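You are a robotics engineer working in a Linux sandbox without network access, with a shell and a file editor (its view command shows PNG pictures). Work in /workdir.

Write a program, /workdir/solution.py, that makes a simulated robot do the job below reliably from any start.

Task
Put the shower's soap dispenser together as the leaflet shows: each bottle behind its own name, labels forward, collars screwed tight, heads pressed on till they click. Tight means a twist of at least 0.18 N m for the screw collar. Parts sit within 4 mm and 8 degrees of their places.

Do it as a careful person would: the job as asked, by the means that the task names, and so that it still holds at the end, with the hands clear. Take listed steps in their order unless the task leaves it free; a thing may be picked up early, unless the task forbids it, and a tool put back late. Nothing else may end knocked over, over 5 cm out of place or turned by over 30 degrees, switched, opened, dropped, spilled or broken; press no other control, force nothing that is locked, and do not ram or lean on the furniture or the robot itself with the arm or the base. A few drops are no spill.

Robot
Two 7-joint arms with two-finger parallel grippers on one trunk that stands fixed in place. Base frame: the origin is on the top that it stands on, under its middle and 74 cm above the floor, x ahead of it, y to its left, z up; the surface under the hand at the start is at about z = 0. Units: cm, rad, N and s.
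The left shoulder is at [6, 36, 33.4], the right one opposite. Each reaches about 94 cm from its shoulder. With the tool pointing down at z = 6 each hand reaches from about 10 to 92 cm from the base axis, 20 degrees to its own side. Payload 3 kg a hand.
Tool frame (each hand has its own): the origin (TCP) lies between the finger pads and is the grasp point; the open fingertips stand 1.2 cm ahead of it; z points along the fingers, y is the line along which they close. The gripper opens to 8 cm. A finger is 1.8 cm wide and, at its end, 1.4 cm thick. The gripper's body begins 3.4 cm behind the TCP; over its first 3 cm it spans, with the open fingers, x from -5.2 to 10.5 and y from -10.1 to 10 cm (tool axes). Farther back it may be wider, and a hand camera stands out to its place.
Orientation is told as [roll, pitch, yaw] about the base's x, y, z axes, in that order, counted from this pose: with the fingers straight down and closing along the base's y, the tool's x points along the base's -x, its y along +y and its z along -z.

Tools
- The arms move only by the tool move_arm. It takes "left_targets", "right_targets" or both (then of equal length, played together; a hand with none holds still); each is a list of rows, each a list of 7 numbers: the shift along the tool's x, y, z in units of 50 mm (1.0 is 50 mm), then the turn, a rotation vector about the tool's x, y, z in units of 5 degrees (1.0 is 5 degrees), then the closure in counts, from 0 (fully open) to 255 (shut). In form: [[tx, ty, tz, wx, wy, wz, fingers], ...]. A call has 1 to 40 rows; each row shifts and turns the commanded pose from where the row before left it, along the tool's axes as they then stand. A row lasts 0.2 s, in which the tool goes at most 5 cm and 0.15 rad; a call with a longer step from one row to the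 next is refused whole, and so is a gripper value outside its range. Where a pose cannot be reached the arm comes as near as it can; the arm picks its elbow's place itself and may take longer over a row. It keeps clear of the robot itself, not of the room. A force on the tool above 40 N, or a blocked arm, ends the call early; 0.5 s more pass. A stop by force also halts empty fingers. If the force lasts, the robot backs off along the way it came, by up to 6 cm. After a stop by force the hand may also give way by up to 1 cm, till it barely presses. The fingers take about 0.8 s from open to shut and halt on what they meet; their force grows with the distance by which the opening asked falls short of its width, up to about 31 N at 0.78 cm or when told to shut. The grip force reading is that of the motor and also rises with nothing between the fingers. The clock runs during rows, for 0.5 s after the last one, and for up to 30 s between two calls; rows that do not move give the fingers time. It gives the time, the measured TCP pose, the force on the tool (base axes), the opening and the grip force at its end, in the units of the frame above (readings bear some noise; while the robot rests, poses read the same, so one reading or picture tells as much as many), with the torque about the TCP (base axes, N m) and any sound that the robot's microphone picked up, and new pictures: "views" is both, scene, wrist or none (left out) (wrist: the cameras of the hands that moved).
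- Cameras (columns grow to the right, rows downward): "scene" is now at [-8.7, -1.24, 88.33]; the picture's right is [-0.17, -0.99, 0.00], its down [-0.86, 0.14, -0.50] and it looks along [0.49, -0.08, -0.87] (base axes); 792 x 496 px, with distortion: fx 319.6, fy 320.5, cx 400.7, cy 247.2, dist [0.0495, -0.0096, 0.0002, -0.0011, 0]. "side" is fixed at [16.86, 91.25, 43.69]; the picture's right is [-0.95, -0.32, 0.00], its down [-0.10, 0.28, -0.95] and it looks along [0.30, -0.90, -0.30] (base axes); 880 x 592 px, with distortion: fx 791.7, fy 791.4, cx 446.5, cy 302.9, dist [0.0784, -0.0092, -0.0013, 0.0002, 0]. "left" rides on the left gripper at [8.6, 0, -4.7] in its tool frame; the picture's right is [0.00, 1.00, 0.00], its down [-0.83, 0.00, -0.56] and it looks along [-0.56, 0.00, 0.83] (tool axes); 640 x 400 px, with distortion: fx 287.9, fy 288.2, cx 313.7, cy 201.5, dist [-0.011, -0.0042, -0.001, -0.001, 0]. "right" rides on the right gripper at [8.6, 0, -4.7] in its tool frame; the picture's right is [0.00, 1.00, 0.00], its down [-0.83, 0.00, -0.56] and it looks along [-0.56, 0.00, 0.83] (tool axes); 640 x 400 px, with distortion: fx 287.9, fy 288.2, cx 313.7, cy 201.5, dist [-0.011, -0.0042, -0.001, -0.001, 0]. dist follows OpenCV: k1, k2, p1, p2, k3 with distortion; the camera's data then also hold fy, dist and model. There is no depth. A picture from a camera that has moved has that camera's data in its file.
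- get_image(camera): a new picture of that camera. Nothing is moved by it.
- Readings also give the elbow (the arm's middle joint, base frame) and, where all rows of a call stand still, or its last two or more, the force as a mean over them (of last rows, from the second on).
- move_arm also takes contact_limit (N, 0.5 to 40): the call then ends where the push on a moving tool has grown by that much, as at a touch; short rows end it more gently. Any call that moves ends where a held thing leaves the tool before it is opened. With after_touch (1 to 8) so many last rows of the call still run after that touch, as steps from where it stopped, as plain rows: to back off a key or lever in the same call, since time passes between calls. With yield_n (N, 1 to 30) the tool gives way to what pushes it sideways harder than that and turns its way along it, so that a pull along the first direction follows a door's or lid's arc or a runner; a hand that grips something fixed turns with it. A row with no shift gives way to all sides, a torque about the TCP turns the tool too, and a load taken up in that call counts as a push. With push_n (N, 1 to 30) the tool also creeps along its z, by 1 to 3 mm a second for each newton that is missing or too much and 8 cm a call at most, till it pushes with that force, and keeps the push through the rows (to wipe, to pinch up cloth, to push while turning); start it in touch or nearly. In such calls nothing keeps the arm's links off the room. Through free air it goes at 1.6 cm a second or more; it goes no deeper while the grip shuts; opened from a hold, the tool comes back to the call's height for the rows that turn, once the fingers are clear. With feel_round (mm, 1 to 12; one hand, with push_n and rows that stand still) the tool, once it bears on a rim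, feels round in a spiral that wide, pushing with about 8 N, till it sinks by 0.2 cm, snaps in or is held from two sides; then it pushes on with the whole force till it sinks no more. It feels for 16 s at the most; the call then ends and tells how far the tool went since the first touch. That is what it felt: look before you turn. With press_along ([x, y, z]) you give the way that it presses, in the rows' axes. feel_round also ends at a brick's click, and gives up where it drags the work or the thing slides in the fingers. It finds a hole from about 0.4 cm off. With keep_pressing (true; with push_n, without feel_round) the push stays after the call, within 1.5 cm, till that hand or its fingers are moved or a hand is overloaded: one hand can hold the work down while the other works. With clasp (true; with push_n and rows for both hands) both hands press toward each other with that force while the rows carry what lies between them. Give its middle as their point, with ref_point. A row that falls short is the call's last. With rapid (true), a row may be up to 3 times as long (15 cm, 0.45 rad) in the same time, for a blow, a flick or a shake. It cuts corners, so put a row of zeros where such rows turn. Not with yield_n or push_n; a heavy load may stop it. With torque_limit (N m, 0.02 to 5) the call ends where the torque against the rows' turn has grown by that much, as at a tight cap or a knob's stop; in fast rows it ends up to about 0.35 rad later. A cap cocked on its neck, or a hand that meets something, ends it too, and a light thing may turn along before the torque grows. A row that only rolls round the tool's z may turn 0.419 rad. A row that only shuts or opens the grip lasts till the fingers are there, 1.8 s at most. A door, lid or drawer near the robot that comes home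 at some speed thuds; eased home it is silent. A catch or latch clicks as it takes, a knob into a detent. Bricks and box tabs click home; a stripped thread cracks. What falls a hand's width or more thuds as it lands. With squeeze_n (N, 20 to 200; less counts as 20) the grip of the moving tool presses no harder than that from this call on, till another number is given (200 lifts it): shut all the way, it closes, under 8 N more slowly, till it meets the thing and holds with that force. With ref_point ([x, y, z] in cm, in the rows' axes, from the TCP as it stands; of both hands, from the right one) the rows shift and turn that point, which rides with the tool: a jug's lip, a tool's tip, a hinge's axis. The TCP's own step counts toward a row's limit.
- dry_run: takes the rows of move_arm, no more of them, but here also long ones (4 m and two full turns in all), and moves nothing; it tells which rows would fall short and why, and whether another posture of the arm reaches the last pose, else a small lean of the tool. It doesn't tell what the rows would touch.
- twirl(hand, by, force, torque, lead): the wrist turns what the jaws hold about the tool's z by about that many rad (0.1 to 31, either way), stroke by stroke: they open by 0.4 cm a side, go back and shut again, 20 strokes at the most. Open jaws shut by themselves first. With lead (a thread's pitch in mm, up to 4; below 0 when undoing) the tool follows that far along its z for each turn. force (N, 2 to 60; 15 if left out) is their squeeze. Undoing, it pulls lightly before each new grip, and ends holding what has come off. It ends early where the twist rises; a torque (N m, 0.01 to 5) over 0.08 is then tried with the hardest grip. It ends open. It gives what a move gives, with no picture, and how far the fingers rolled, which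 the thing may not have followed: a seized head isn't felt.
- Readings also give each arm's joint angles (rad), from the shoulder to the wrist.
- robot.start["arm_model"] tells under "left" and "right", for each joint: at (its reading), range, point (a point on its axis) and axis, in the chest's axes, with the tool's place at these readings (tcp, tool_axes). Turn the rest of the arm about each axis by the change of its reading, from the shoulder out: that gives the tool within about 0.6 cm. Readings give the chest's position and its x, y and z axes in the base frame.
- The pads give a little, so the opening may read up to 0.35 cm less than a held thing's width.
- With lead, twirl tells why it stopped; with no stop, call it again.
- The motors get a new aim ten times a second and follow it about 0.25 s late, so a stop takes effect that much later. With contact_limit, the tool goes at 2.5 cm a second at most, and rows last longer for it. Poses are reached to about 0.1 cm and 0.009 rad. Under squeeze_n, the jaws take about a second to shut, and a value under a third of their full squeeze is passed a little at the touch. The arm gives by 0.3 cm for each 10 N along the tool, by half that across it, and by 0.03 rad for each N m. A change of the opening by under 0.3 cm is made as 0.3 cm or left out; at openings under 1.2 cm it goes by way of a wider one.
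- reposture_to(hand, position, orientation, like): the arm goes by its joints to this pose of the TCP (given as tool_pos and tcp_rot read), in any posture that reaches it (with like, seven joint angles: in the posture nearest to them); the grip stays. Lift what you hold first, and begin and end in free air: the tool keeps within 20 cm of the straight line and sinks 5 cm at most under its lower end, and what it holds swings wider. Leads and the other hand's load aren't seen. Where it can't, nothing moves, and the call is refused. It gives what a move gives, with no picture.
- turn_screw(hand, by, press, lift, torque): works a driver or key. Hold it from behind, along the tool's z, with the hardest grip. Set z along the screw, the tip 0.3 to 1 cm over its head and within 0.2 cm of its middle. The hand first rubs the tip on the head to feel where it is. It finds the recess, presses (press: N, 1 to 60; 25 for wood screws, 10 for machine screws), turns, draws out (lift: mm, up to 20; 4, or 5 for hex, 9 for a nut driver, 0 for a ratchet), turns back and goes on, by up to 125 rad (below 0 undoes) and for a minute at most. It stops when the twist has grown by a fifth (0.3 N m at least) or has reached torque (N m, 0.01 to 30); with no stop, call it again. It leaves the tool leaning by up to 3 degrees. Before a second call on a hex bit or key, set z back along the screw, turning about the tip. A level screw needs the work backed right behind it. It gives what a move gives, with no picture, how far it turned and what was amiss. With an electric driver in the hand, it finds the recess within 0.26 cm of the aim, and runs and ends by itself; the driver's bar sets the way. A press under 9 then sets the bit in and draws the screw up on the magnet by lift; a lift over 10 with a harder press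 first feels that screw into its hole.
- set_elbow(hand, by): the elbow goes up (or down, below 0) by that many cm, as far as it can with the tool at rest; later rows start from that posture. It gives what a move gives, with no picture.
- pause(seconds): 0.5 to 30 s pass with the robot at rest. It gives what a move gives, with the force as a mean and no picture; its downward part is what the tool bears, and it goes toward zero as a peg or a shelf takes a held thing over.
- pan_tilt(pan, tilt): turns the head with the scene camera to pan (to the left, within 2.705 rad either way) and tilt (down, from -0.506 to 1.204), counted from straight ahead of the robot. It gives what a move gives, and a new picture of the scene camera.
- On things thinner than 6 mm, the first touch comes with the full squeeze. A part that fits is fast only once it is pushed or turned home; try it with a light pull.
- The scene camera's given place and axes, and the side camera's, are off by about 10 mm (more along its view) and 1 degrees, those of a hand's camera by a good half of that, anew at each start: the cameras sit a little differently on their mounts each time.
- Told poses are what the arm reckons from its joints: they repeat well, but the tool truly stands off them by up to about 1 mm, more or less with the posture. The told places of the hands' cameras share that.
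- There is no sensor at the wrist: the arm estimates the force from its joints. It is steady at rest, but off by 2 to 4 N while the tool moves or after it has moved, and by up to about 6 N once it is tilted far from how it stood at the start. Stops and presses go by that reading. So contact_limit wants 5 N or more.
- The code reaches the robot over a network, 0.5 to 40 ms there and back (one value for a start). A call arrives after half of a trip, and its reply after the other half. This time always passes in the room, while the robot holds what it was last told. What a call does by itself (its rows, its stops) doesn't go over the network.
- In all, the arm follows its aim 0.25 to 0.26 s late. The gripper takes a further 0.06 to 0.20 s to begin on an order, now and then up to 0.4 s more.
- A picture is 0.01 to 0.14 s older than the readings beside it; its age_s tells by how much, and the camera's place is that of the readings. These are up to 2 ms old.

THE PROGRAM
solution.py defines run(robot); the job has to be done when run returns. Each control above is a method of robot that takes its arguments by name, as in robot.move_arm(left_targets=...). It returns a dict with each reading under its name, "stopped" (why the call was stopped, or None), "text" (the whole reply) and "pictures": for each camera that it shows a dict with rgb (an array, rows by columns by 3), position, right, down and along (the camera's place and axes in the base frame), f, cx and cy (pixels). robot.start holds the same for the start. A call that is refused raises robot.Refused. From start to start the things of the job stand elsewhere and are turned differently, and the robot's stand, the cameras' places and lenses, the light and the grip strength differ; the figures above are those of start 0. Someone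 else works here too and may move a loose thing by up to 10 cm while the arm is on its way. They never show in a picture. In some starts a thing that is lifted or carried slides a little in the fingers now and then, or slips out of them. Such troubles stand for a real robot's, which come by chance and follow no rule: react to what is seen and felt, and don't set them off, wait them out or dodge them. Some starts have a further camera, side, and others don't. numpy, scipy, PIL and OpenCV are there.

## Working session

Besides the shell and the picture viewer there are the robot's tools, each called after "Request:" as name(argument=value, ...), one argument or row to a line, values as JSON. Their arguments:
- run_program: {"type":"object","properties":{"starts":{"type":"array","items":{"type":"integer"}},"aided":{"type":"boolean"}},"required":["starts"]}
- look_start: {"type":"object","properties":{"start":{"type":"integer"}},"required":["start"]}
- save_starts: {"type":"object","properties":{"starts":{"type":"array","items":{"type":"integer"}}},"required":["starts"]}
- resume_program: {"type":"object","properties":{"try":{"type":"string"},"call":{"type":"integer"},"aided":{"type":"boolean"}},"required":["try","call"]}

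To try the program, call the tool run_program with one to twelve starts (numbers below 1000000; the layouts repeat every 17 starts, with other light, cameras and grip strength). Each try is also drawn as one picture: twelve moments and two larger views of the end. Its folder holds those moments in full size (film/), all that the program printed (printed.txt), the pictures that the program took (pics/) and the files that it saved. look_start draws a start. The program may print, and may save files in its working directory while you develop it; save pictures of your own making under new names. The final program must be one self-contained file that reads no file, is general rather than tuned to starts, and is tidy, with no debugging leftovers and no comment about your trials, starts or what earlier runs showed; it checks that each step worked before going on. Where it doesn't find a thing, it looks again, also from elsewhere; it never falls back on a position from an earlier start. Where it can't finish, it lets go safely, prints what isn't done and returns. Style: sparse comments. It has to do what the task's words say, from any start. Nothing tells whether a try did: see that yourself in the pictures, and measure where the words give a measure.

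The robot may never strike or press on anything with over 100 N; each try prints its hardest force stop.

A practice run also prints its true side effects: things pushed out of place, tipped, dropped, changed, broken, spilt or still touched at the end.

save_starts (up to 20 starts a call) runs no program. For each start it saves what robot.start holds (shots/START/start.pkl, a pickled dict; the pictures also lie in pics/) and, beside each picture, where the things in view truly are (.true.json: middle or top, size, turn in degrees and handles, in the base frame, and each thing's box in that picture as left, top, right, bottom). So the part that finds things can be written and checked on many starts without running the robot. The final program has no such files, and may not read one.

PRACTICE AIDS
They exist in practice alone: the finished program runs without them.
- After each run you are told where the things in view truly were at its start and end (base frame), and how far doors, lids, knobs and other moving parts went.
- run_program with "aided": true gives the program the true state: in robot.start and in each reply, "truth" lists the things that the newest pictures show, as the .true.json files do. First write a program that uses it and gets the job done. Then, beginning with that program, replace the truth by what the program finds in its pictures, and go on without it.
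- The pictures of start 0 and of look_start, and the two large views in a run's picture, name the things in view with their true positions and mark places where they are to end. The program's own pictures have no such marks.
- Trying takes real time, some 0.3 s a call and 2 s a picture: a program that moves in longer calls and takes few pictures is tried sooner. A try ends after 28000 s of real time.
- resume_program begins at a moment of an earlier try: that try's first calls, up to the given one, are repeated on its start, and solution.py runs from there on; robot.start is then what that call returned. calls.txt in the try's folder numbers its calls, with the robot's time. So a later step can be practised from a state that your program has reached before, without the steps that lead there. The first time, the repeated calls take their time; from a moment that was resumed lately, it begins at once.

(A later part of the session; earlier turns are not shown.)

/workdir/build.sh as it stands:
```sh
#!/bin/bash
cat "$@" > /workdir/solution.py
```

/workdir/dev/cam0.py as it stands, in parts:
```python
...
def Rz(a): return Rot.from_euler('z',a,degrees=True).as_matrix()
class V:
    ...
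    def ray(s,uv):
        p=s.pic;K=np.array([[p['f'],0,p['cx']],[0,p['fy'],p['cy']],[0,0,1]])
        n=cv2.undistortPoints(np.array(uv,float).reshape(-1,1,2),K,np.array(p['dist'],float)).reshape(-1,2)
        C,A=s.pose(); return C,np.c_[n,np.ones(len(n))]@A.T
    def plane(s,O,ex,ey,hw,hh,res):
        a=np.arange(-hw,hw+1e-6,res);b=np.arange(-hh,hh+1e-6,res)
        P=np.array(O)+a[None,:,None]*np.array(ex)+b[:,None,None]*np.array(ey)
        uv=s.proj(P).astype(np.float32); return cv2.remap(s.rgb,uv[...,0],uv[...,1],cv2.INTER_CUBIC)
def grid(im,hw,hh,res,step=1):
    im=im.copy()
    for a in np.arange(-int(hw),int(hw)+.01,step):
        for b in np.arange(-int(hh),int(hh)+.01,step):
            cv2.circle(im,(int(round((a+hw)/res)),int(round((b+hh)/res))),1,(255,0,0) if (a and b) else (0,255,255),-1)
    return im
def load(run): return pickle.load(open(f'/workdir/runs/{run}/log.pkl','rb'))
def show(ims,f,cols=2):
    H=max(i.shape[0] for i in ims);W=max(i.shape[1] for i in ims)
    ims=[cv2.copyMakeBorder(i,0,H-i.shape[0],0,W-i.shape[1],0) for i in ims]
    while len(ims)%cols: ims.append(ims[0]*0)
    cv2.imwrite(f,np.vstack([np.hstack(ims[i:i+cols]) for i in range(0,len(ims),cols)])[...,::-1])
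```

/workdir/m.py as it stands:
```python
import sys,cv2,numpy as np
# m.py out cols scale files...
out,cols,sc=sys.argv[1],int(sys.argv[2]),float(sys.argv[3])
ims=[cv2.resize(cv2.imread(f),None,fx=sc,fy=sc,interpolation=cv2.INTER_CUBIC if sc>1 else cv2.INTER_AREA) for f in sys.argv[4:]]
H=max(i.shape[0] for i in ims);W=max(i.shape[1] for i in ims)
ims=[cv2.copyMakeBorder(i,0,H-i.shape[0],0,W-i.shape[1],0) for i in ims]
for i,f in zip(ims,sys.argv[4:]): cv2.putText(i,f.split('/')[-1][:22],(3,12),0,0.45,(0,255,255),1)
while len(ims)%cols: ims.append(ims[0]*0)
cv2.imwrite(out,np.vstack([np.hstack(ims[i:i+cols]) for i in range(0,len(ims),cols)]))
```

View /workdir/v/a.png

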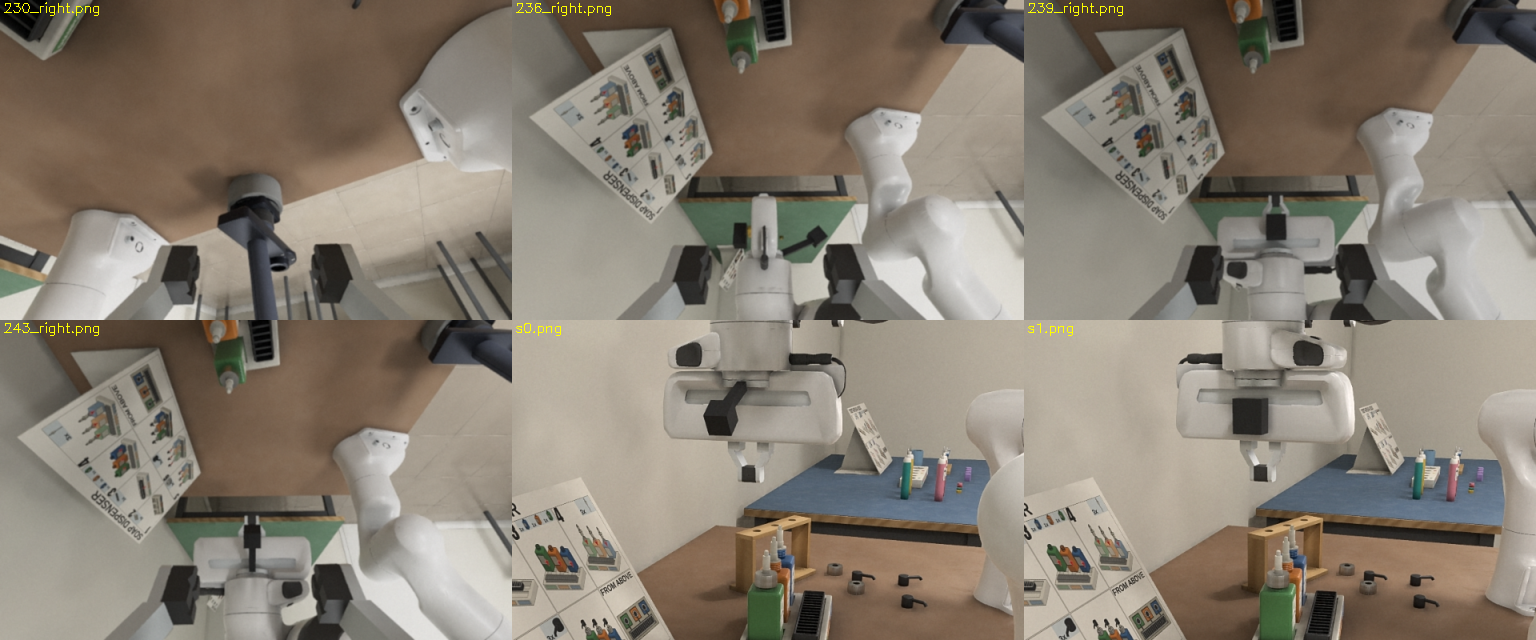

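```bash
cd /workdir; cat > dev/t3.py <<'EOF'
from cam0 import *
fix=np.load('dev/fix0.npy')
L=load('008_start0');L0=load('003_start0');L4=load('004_start0')
vs=[V(r['pictures'][h],fix) for t,h,r,l in L]
v0=[V(r['pictures'][h],fix) for t,h,r,l in L0]; v4=[V(r['pictures'][h],fix) for t,h,r,l in L4]
def hor(v,O,yaw,hw,hh,res,st=1):
    R=Rz(yaw);return grid(v.plane(O,R[:,0],-R[:,1],hw,hh,res),hw,hh,res,st)
def hit(v,uv,z):
    C,d=v.ray(uv);return C+d*((z-C[2])/d[:,2:3])
def tri(pairs):
    A=0;b=0
    for v,uv in pairs:
        C,d=v.ray([uv]);d=d[0]/np.linalg.norm(d);M=np.eye(3)-np.outer(d,d);A=A+M;b=b+M@C
    return np.linalg.solve(A,b)
ims=[hor(vs[0],[0,0,0],0,12,12,1/16,2),hor(vs[0],[0,0,9],0,12,12,1/16,2),hor(vs[1],[0,0,9],0,12,12,1/16,2),hor(vs[1],[6,36,0],0,12,12,1/16,2),
 hor(v0[8],[52.6,-31,12.2],-110,12,12,1/16),hor(v0[8],[52.6,-31,1],-110,12,12,1/16),hor(vs[1],[68,25.6,0],-88,24,24,1/8,2),grid(vs[1].plane(np.array([68,25.6,12])+Rz(-88)@[21,0,0],Rz(-88)[:,1],[0,0,-1],24,24,1/8),24,24,1/8,2)]
show(ims,'v/a.png',4)
R=Rz(-88);O=np.array([68,25.6,0])
vl=V(L0[0][2]['pictures']['left'])
for n,a,b in [('tr',(148/1.25,441/1.25),((531-512)/.8,118/.8)),('tl',(655/1.25,438/1.25),((637-512)/.8,219/.8)),('br',(155/1.25,100/1.25),((671-512)/.8,29/.8)),('bl',(626/1.25,83/1.25),((713-512)/.8,152/.8))]:
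    print(n,R.T@(tri([(vl,a),(vs[1],b)])-O))
EOF
python3 dev/t3.py; python3 - <<'EOF'
import sys; sys.path.insert(0,'/workdir/dev')
from cam0 import *
for s,uv in [(0,[(190,181),(572,138),(128,486)]),(1,[(614,152),(69,399),(691,478)]),(9,[(586,148),(37,447),(681,456)]),(11,[(557,117),(104,376),(668,313)]),(4,[(117,210),(570,125)])]:
    v=V(pickle.load(open(f'/workdir/shots/{s}/start.pkl','rb'))['pictures']['scene']);C,d=v.ray(uv);print(s,np.round(C+d*(-C[2]/d[:,2:3]))[:,:2].tolist())
EOF
```

```text
tr [20.45813259  5.76833029 26.26783241]
tl [-23.51541943  11.0742141   25.12884065]
br [20.67938258 -9.17534516  0.59059304]
bl [-19.88371206  -9.79611534   1.6688659 ]
0 [[80.0, 59.0], [78.0, -83.0], [-7.0, 58.0]]
1 [[82.0, -59.0], [-8.0, 75.0], [-7.0, -59.0]]
9 [[78.0, -61.0], [-8.0, 76.0], [-10.0, -59.0]]
11 [[77.0, -95.0], [24.0, 66.0], [-4.0, -82.0]]
4 [[80.0, 51.0], [72.0, -86.0]]
```

View /workdir/v/a.png

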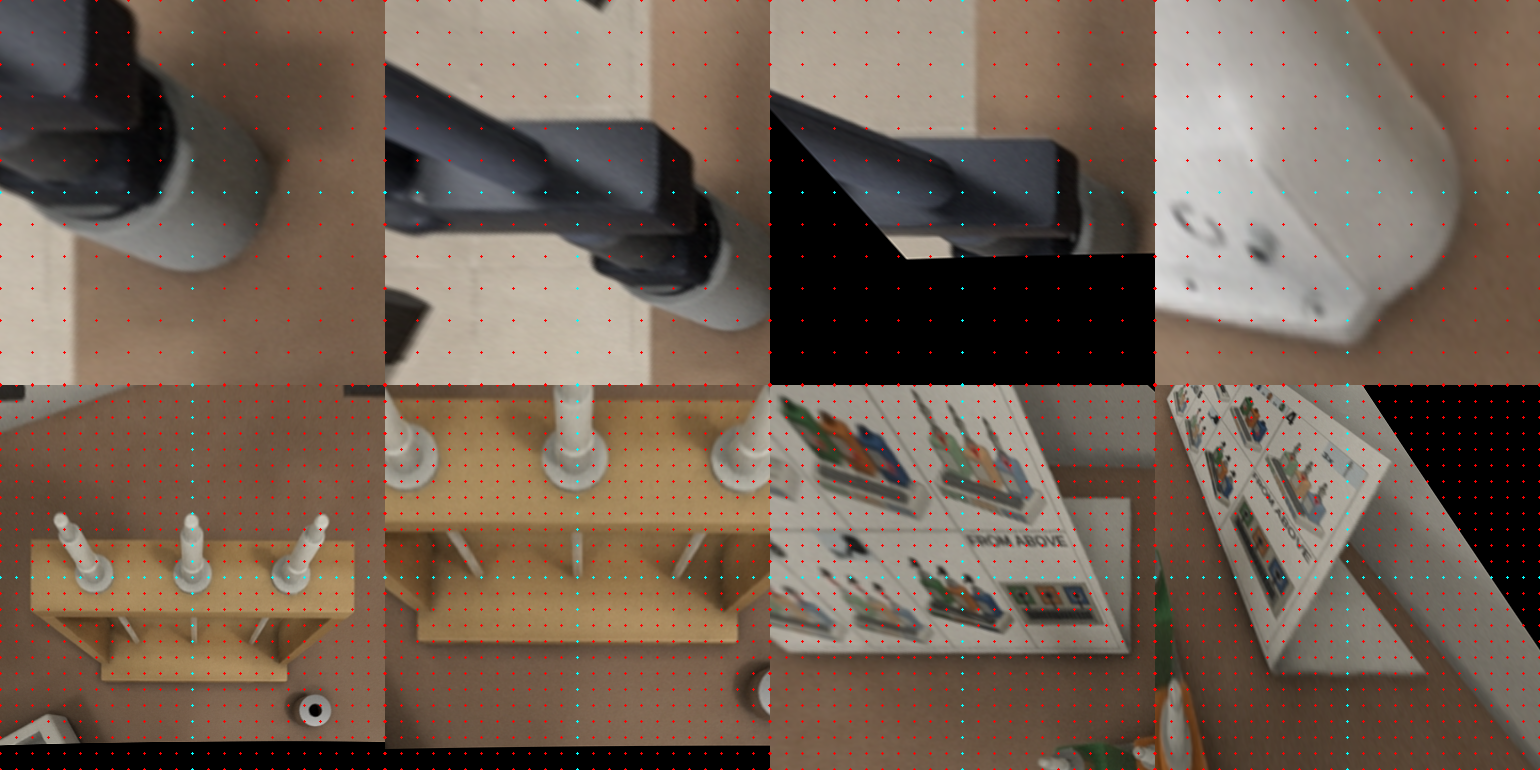

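```bash
cd /workdir
cat > dev/a_model.py <<'EOF'
"""Puts the shower's soap dispenser together: tray, bottles, dip pumps, collars, heads."""
from collections import namedtuple

import cv2
import numpy as np
from scipy.ndimage import map_coordinates, maximum_filter
from scipy.spatial.transform import Rotation

# ---------------------------------------------------------------- poses (cm, degrees)

DOWN = np.diag([-1.0, 1.0, -1.0, 1.0])
UP = np.array([0.0, 0.0, 1.0])


def frame(x=0.0, y=0.0, z=0.0, yaw=0.0, pitch=0.0, roll=0.0):
    T = np.eye(4)
    T[:3, :3] = Rotation.from_euler("xyz", [roll, pitch, yaw], degrees=True).as_matrix()
    T[:3, 3] = x, y, z
    return T


def pointing(x, y, z, yaw=0.0, lean=0.0):
    """Tool pose with the fingers down, leaning about their closing line away from the camera."""
    return frame(x, y, z, yaw) @ DOWN @ frame(pitch=lean)


def twist(v):
    T = np.eye(4)
    T[:3, :3] = Rotation.from_rotvec(v[3:]).as_matrix()
    T[:3, 3] = v[:3]
    return T


def shifted(T, by):
    T = np.array(T)
    T[..., :3, 3] += by
    return T


def raised(T, dz):
    return shifted(T, dz * UP)


def carry(T, points):
    return points @ T[:3, :3].T + T[:3, 3]


def inv(T):
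    return np.linalg.inv(T)


def yaw_of(T):
    return np.degrees(np.arctan2(T[1, 0], T[0, 0]))


def apart(A, B):
    """Distance and angle between two poses."""
    turn = Rotation.from_matrix(A[:3, :3].T @ B[:3, :3]).magnitude()
    return np.linalg.norm(A[:3, 3] - B[:3, 3]), np.degrees(turn)


def unit(v):
    return v / np.maximum(np.linalg.norm(v, axis=-1, keepdims=True), 1e-9)


# ---------------------------------------------------------------- shapes

# A tint weighs log red, green and blue so that a shape stands out from what surrounds it.
LIGHT, DARK = (0.33, 0.34, 0.33), (-0.33, -0.34, -0.33)
PALE, BLACK, WOOD = (-0.6, 0.0, 1.0), (-1.0, 0.0, 0.45), (0.0, 1.2, -1.1)
COLOURS = {"green": (-0.7, 1.0, -0.3), "orange": (0.7, 0.0, -0.7), "blue": (-0.8, 0.0, 0.8)}


class Block:
    """A box with rounded upright edges and bevelled faces; with no height, a mark on a face."""

    def __init__(self, sx, sy, z0, z1, tint=None, x=0.0, y=0.0, radius=0.0, bevel=0.0, base=None):
        self.half = np.array([sx, sy, z1 - z0]) / 2
        self.pose = (np.eye(4) if base is None else base) @ frame(x, y, (z0 + z1) / 2)
        self.radius, self.tint, self.solid = radius, tint, z1 > z0
        angles = np.radians(np.arange(5.625, 360, 11.25))
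        rim = np.c_[np.cos(angles), np.sin(angles)]
        rings = []
        for inset, z in ((bevel, self.half[2]), (0.0, self.half[2] - bevel)):
            r = max(radius - inset, 0.0)
            ring = np.sign(rim) * (self.half[:2] - inset - r) + r * rim
            rings += [np.c_[ring, np.full(len(ring), side * z)] for side in (1, -1)]
        self.corners = carry(self.pose, np.unique(np.vstack(rings).round(4), axis=0))

    def distance(self, T, points):
        d = np.abs(carry(inv(T @ self.pose), points)) - self.half
        x, y = d[..., 0] + self.radius, d[..., 1] + self.radius
        flat = np.hypot(np.maximum(x, 0), np.maximum(y, 0)) + np.minimum(np.maximum(x, y), 0) - self.radius
        z = d[..., 2]
        return np.hypot(np.maximum(flat, 0), np.maximum(z, 0)) + np.minimum(np.maximum(flat, z), 0)

    def hides(self, T, points, eye, margin):
        back = inv(T @ self.pose)
        start, way = carry(back, points), unit(eye - points) @ back[:3, :3].T + 1e-9
        a, b = (-self.half - margin - start) / way, (self.half + margin - start) / way
        enter, leave = np.minimum(a, b).max(1), np.maximum(a, b).min(1)
        return (enter < leave) & (leave > 0.5 + margin) & (enter < np.linalg.norm(eye - points, axis=1))

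    def skin(self, step=1.5):
        axes = [np.linspace(-h, h, int(np.ceil(2 * h / step)) + 1) for h in self.half]
        grid = np.stack(np.meshgrid(*axes), -1).reshape(-1, 3)
        return carry(self.pose, grid[(np.abs(grid) > self.half - 1e-6).any(1)])


def disc(diameter, z0, z1, tint=None, **more):
    return Block(diameter, diameter, z0, z1, tint, radius=diameter / 2, **more)


def bottle_shape(tint):
    return [Block(5.0, 5.0, 0.0, 10.4, tint, radius=0.35, bevel=0.25), disc(2.35, 10.4, 12.2, tint, bevel=0.1),
            disc(1.7, 12.2, 12.2, DARK)]


# Each thing's front is its -y side.
WELLS = [(-7.8, 2.81), (0.0, 2.81), (7.8, 2.81)]
SLOT_Y = -3.42
BOARD = frame(y=-9.2, z=0.1, roll=60)
SHAPES = {
    "caddy": [Block(24.0, 13.0, 0.0, 3.6, PALE, radius=0.25, bevel=0.12), Block(20.2, 4.03, 3.55, 3.55, DARK, y=SLOT_Y)]
    + [Block(5.15, 5.15, 3.5, 3.5, DARK, x, y) for x, y in WELLS],
    "tray": [Block(20.0, 3.8, 0.0, 2.1, BLACK, radius=0.25, bevel=0.08)],
    "pump": [disc(0.55, -10.8, -3.0, PALE), disc(1.4, -2.6, 0.0, PALE), disc(2.3, 0.0, 0.2, PALE),
             disc(1.28, 0.2, 1.3, PALE), disc(1.12, 1.3, 3.25, PALE), disc(0.62, 3.25, 4.0, PALE)],
    "collar": [disc(3.35, 0.0, 1.9), disc(3.32, 1.9, 1.9, PALE), disc(1.4, 1.9, 1.9, DARK)],
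    "head": [disc(2.15, 0.0, 2.1, BLACK, bevel=0.08), Block(0.6, 3.1, 1.42, 2.02, BLACK, y=-2.5, radius=0.25, bevel=0.17),
             disc(0.55, 1.05, 1.7, y=-3.85)],
    "stand": [Block(20.0, 4.4, 11.4, 12.2, WOOD), Block(20.0, 8.0, 0.0, 1.0, WOOD),
              Block(1.0, 4.4, 1.0, 11.4, x=-9.5), Block(1.0, 4.4, 1.0, 11.4, x=9.5)],
    "leaflet": [Block(42.0, 30.2, -0.3, 0.3, PALE, y=15.1, base=BOARD), Block(42.0, 19.3, 0.0, 0.4),
                Block(34.0, 9.0, 0.0, 16.0, y=4.8)],
}
PUMP_PITCH, STAND_TOP = 6.0, 12.2
TRAY_Z, BOTTLE_Z, PUMP_Z = 2.8, 1.0, 13.2
COLLAR_START, COLLAR_END, THREAD_LEAD = 12.7, 11.75, 0.3
HEAD_START, HEAD_END = 17.0, 16.45

TABLE = (-4.0, 77.0, -62.0, 58.0)
FIXTURES = [disc(9.6, 0, 8), Block(22, 6, 7, 11, x=-3.5), Block(14, 6, 11, 95, x=-5), Block(20, 400, 0, 200, x=95)]
for side in (36, -36):
    FIXTURES += [disc(14, 0, 12, x=6, y=side), disc(12.6, 12, 39, x=6, y=side), Block(20, 19.5, 0, 2.5, x=-2, y=side),
                 Block(16, 16, 0, 12, x=-2, y=side)]

PALM = [Block(5.6, 20.2, -10.5, -3.5), Block(2.6, 4.4, -9.0, -3.9, x=-3.9), Block(3.8, 3.6, -7.6, -3.4, x=8.7),
        Block(5.0, 2.0, -10.5, -6.0, x=5.0), Block(2.0, 7.0, -13.5, -10.5, y=7.0), Block(2.0, 7.0, -13.5, -10.5, y=-7.0)]
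PALM_SKIN = np.vstack([block.skin(1.4) for block in PALM])


def fingers(width):
    return [Block(sx, sy, z0, z1, y=side * (width / 2 + gap + sy / 2)) for side in (1, -1)
            for sx, sy, gap, z0, z1 in ((1.8, 1.45, 0.0, -0.9, 1.2), (2.1, 2.0, 0.5, -3.5, -0.9))]


class Thing:
    def __init__(self, kind, pose=None, colour=None):
        self.kind, self.pose, self.colour = kind, pose, colour
        self.shape = bottle_shape(COLOURS[colour]) if colour else SHAPES[kind]
        self.name = f"{colour} {kind}" if colour else kind

    def solids(self):
        return [] if self.pose is None else [(block, self.pose) for block in self.shape if block.solid]

    def skin(self):
        return np.vstack([block.skin() for block in self.shape if block.solid])


def clearance(points, radii, solids):
    """The least gap between each set of balls (sets, balls, 3) and the solids."""
    least = np.full(len(points), 99.0)
    low, high = points.min(1) - 12, points.max(1) + 12
    for block, T in solids:
        corners = carry(T, block.corners)
        near = ((low < corners.max(0)) & (high > corners.min(0))).all(1)
        if near.any():
            least[near] = np.minimum(least[near], (block.distance(T, points[near]) - radii).min(1))
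    return least


def hidden(points, eye, solids, margin=0.1):
    out = np.zeros(len(points), bool)
    for block, T in solids:
        out |= block.hides(T, points, eye, margin)
    return out


# ---------------------------------------------------------------- kinematics

class Chain:
    """An arm's joints, from the robot's own arm model."""

    def __init__(self, start, name):
        model = start["arm_model"][name]
        chest = np.eye(4)
        chest[:3, :3], chest[:3, 3] = np.array(start["chest axes"]).T, start["chest position"]
        self.at = np.array(model["at"])
        self.low, self.high = np.array(model["range"]).T
        self.points = carry(chest, np.array(model["point"]))
        self.axes = unit(np.array(model["axis"]) @ chest[:3, :3].T)
        self.tool = np.eye(4)
        self.tool[:3, :3] = Rotation.from_matrix(np.array(model["tool_axes"]).T).as_matrix()
        self.tool[:3, 3] = model["tcp"]
        self.tool = chest @ self.tool
        self.cross = np.cross(self.axes[:, None], np.eye(3)).transpose(0, 2, 1)

    def forward(self, q):
        turn = (q - self.at)[..., None, None]
        spins = np.eye(3) + np.sin(turn) * self.cross + (1 - np.cos(turn)) * (self.cross @ self.cross)
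        R, t = np.broadcast_to(np.eye(3), (len(q), 3, 3)), np.zeros((len(q), 3))
        points, axes = [], []
        for j in range(7):
            points.append(R @ self.points[j] + t)
            axes.append(R @ self.axes[j])
            R = R @ spins[:, j]
            t = points[-1] - R @ self.points[j]
        tool = np.tile(np.eye(4), (len(q), 1, 1))
        tool[:, :3, :3], tool[:, :3, 3] = R @ self.tool[:3, :3], R @ self.tool[:3, 3] + t
        return np.stack(points, 1), np.stack(axes, 1), tool

    def guess(self, goals, swivel):
        way = goals[:, :3, 3] - 12 * goals[:, :3, 2] - self.points[0]
        q = np.tile([0.0, 0.1, swivel, 2.2, 0.0, 0.85, 0.0], (len(goals), 1))
        q[:, 0] = np.arctan2(way[:, 1], way[:, 0]) * np.sign(self.axes[0, 2]) - swivel
        _, axes, tool = self.forward(q)
        have, want = tool[:, :3, 1], goals[:, :3, 1]
        roll = np.arctan2((np.cross(have, want) * axes[:, 6]).sum(1), (have * want).sum(1))
        middle = (self.low[6] + self.high[6]) / 2
        q[:, 6] = middle + (roll - middle + np.pi) % (2 * np.pi) - np.pi
        return q

    def solve(self, goals, seed, rounds=24):
        """Postures near the seed that reach the goals, and their strain (infinite if out of reach)."""
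        q = np.array(np.broadcast_to(seed, (len(goals), 7)))
        ease = np.array([0.0, 0.0, 0.4, 0.0, 0.3, 0.0, 0.0])
        for _ in range(rounds):
            points, axes, tool = self.forward(q)
            turn = Rotation.from_matrix(goals[:, :3, :3] @ tool[:, :3, :3].transpose(0, 2, 1)).as_rotvec()
            error = np.c_[goals[:, :3, 3] - tool[:, :3, 3], 30 * turn]
            J = np.concatenate([np.cross(axes, tool[:, None, :3, 3] - points), 30 * axes], 2)
            over = q - np.clip(q, self.low + 0.22, self.high - 0.22)
            stiff = 12.0 * (over != 0)
            H = J @ J.transpose(0, 2, 1) + (ease + stiff + 1.5)[..., None] * np.eye(7)
            step = np.linalg.solve(H, J @ error[..., None] - (ease * q + stiff * over)[..., None])[..., 0]
            q = q + step / np.maximum(1, np.abs(step).max(1, keepdims=True) / 0.35)
        spare = np.minimum(q - self.low, self.high - q).min(1)
        strain = 0.5 * (q[:, 2] ** 2 + q[:, 4] ** 2) + 40 * np.maximum(0.3 - spare, 0) ** 2 + 6 * np.maximum(0.95 - q[:, 3], 0)
        good = (np.linalg.norm(error, axis=1) < 0.25) & (spare > 0.05) & (q[:, 3] > 0.62)
        return q, np.where(good, strain, np.inf)

    def reach(self, goals):
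        tries = [self.solve(goals, self.guess(goals, swivel)) for swivel in (0.0, 0.7, -0.7)]
        q, strain = np.array([t[0] for t in tries]), np.array([t[1] for t in tries])
        best, each = (strain + [[0.0], [0.05], [0.05]]).argmin(0), np.arange(len(goals))
        return q[best, each], strain[best, each]

    def balls(self, q, whole=False):
        """Balls that cover the arm from the elbow (or the shoulder) to the hand's flange."""
        p, a, tool = self.forward(q)
        tcp, along = tool[:, :3, 3], tool[:, :3, 2]
        shoulder, elbow, wrist = p[:, 1], p[:, 3], p[:, 5]
        fore = a[:, 4] * np.sign(((wrist - elbow) * a[:, 4]).sum(1, keepdims=True))
        balls = [(tcp - d * along, r) for d, r in ((14.0, 5.0), (18.0, 5.0), (22.0, 5.0), (25.5, 4.8))]
        balls += [(carry_all(tool, [x, y, -13.5]), 3.0) for x, y in ((-4.4, 4.4), (-4.4, -4.4))]
        balls += [(wrist - d * fore + s * a[:, 5], 5.2) for d, s in ((0, 0), (0, 6.5), (0, -6.5), (8, 4), (8, -4))]
        balls += [(wrist - d * fore, 6.5) for d in (15, 22, 29)] + [(elbow + s * a[:, 3], 6.2) for s in (5, -5)]
        if whole:
            balls += [(shoulder + s * a[:, 1] - d * UP, 6.0) for s, d in ((7, 0), (-7, 0), (4, 8), (-4, 8))]
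            balls += [(shoulder + f * (elbow - shoulder), 7.5) for f in (0.25, 0.5, 0.75)]
        return np.stack([b[0] for b in balls], 1), np.array([b[1] for b in balls]), tool


def carry_all(poses, points):
    points = np.asarray(points, float)
    if points.ndim == 1:
        return poses[:, :3, :3] @ points + poses[:, :3, 3]
    return points @ poses[:, :3, :3].transpose(0, 2, 1) + poses[:, None, :3, 3]

EOF
cat > dev/t4.py <<'EOF'
exec(open('/workdir/dev/a_model.py').read())
import pickle,time
for s in range(17):
    st=pickle.load(open(f'shots/{s}/start.pkl','rb'))
    out=[]
    for h in ('left','right'):
        p=st['pictures'][h];C=np.eye(4);C[:3,:3]=np.array([p['right'],p['down'],p['along']]).T;C[:3,3]=p['position']
        T=frame(*st[h+'_tool_pos'],*np.degrees(st[h+'_tcp_rot'][::-1]))@DOWN
        M=inv(T)@C; out+=[M[:3,3].round(2),M[:3,2].round(3),p['f'],p['rgb'].shape[:2]]
    print(s,*out,st['pictures']['side']['position'].round())
st=pickle.load(open(f'shots/0/start.pkl','rb'))
c=Chain(st,'right')
q=np.array([[-1.384, -0.539, 1.642, 2.925, 1.487, 0.698, -2.529],[0.599, 0.339, 0.133, 2.536, -0.169, 0.274, -0.845]])
print(c.forward(q)[2][:,:3,3], '[34.65 -36.34 7.33] [38.59 -4.9 4.98]')
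print(Chain(st,'left').forward(np.array([[2.395, 0.791, -1.836, 2.454, 0.853, 1.127, 0.778]]))[2][:,:3,3],'42.01  9.92 25.07')
t=time.time()
rs=np.arange(12,90,2.)
for z,lean in [(1.5,0),(9.5,0),(18,0),(1.5,30),(9.5,30),(18,30)]:
  for yaw in (0,180):
    g=np.array([pointing(6+r,-36,z,yaw,lean) for r in rs]);q,s=c.reach(g);ok=np.isfinite(s);print(z,lean,yaw,rs[ok][[0,-1]],ok.sum(),q[ok][0].round(2),s[ok][0].round(2))
print(time.time()-t,len(PALM_SKIN))
EOF
python3 dev/t4.py
```

```text
0 [ 8.56  0.05 -4.84] [-0.562  0.002  0.827] 287.9 (400, 640) [ 8.59  0.02 -4.82] [-0.562  0.002  0.827] 287.9 (400, 640) [17. 91. 44.]
1 [ 8.61 -0.04 -4.81] [-0.562  0.001  0.828] 287.9 (400, 640) [ 8.55 -0.04 -4.82] [-0.561  0.001  0.828] 287.9 (400, 640) [ 50. -75.  37.]
2 [ 8.5   0.01 -4.82] [-0.561 -0.001  0.828] 287.9 (400, 640) [ 8.59  0.   -4.79] [-0.561 -0.001  0.828] 287.9 (400, 640) [15. 78. 54.]
3 [ 8.6  -0.02 -4.8 ] [-0.563 -0.     0.827] 287.9 (400, 640) [ 8.55  0.01 -4.78] [-0.562 -0.001  0.827] 287.9 (400, 640) [40. 95. 57.]
4 [ 8.55 -0.01 -4.8 ] [-0.563 -0.     0.826] 287.9 (400, 640) [ 8.56  0.01 -4.82] [-0.562 -0.001  0.827] 287.9 (400, 640) [28. 69. 52.]
5 [ 8.55  0.02 -4.82] [-0.562  0.001  0.827] 287.9 (400, 640) [ 8.63  0.   -4.81] [-0.563  0.002  0.827] 287.9 (400, 640) [  15. -100.   51.]
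6 [ 8.6  -0.05 -4.83] [-0.563  0.001  0.827] 287.9 (400, 640) [ 8.56  0.   -4.79] [-0.562  0.001  0.827] 287.9 (400, 640) [  16. -102.   36.]
7 [ 8.52  0.04 -4.82] [-0.561 -0.     0.828] 287.9 (400, 640) [ 8.55  0.02 -4.8 ] [-0.561 -0.001  0.828] 287.9 (400, 640) [ 16. 141.  59.]
8 [ 8.57  0.05 -4.81] [-0.563  0.     0.827] 287.9 (400, 640) [ 8.6   0.01 -4.78] [-0.563  0.001  0.827] 287.9 (400, 640) [ 52. -85.  40.]
9 [ 8.52  0.   -4.78] [-0.563  0.001  0.826] 287.9 (400, 640) [ 8.58  0.03 -4.79] [-0.564  0.001  0.826] 287.9 (400, 640) [ 33. -77.  39.]
10 [ 8.63 -0.02 -4.82] [-0.562 -0.     0.827] 287.9 (400, 640) [ 8.57 -0.03 -4.8 ] [-0.561 -0.     0.828] 287.9 (400, 640) [28. 91. 38.]
11 [ 8.52 -0.02 -4.8 ] [-0.563  0.002  0.826] 287.9 (400, 640) [ 8.59  0.03 -4.81] [-0.563  0.001  0.826] 287.9 (400, 640) [  1. -87.  42.]
12 [ 8.58  0.04 -4.8 ] [-0.562 -0.     0.827] 287.9 (400, 640) [ 8.61 -0.01 -4.8 ] [-0.562 -0.     0.827] 287.9 (400, 640) [  6. -71.  51.]
13 [ 8.57  0.04 -4.83] [-0.561  0.001  0.828] 287.9 (400, 640) [ 8.58  0.02 -4.79] [-0.562  0.     0.828] 287.9 (400, 640) [ 18. -88.  49.]
14 [ 8.56  0.   -4.82] [-0.563 -0.001  0.826] 287.9 (400, 640) [ 8.75  0.   -4.68] [-0.563 -0.     0.827] 287.9 (400, 640) [69. 82. 53.]
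15 [ 8.57 -0.04 -4.79] [-0.561 -0.002  0.828] 287.9 (400, 640) [ 8.62  0.   -4.73] [-0.562 -0.002  0.827] 287.9 (400, 640) [26. 92. 56.]
16 [ 8.59 -0.06 -4.8 ] [-0.562 -0.     0.827] 287.9 (400, 640) [ 8.58  0.04 -4.79] [-0.563  0.     0.827] 287.9 (400, 640) [ 23. -90.  35.]
[[ 34.68002753 -36.28653514   7.33314626]
 [ 38.59426792  -4.83521526   4.99081833]] [34.65 -36.34 7.33] [38.59 -4.9 4.98]
[[41.98781413  9.94340024 25.04057156]] 42.01  9.92 25.07
1.5 0 0 [30. 78.] 25 [-0.02  0.3   0.09  2.95  0.27 -0.1  -0.2 ] 1.78
1.5 0 180 [30. 78.] 25 [-0.02  0.3   0.09  2.95  0.26 -0.1  -3.34] 1.78
9.5 0 0 [32. 80.] 25 [-0.   -0.07  0.    2.97  0.    0.24  0.  ] 2.15
9.5 0 180 [32. 80.] 25 [-0.   -0.07  0.    2.97  0.    0.24 -3.14] 2.15
18 0 0 [32. 80.] 25 [-0.   -0.42  0.    2.96  0.    0.61 -0.  ] 1.94
18 0 180 [32. 80.] 25 [-0.   -0.42  0.    2.96  0.    0.61 -3.14] 1.94
1.5 30 0 [18. 68.] 26 [ 0.    0.21 -0.    2.99  0.    0.47 -0.  ] 2.49
1.5 30 180 [52. 86.] 18 [ 0.    0.65 -0.    2.49  0.   -0.52 -3.14] 2.33
9.5 30 0 [22. 68.] 24 [-0.   -0.11  0.    2.93  0.    0.84  0.  ] 1.46
9.5 30 180 [44. 88.] 23 [ 0.    0.29 -0.    2.83  0.   -0.5  -3.14] 1.94
18 30 0 [20. 68.] 25 [-0.   -0.49  0.    2.96  0.    1.2  -0.  ] 1.97
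18 30 180 [42. 88.] 24 [-0.   -0.11  0.    2.95  0.   -0.22 -3.14] 1.79
0.38175129890441895 628
```

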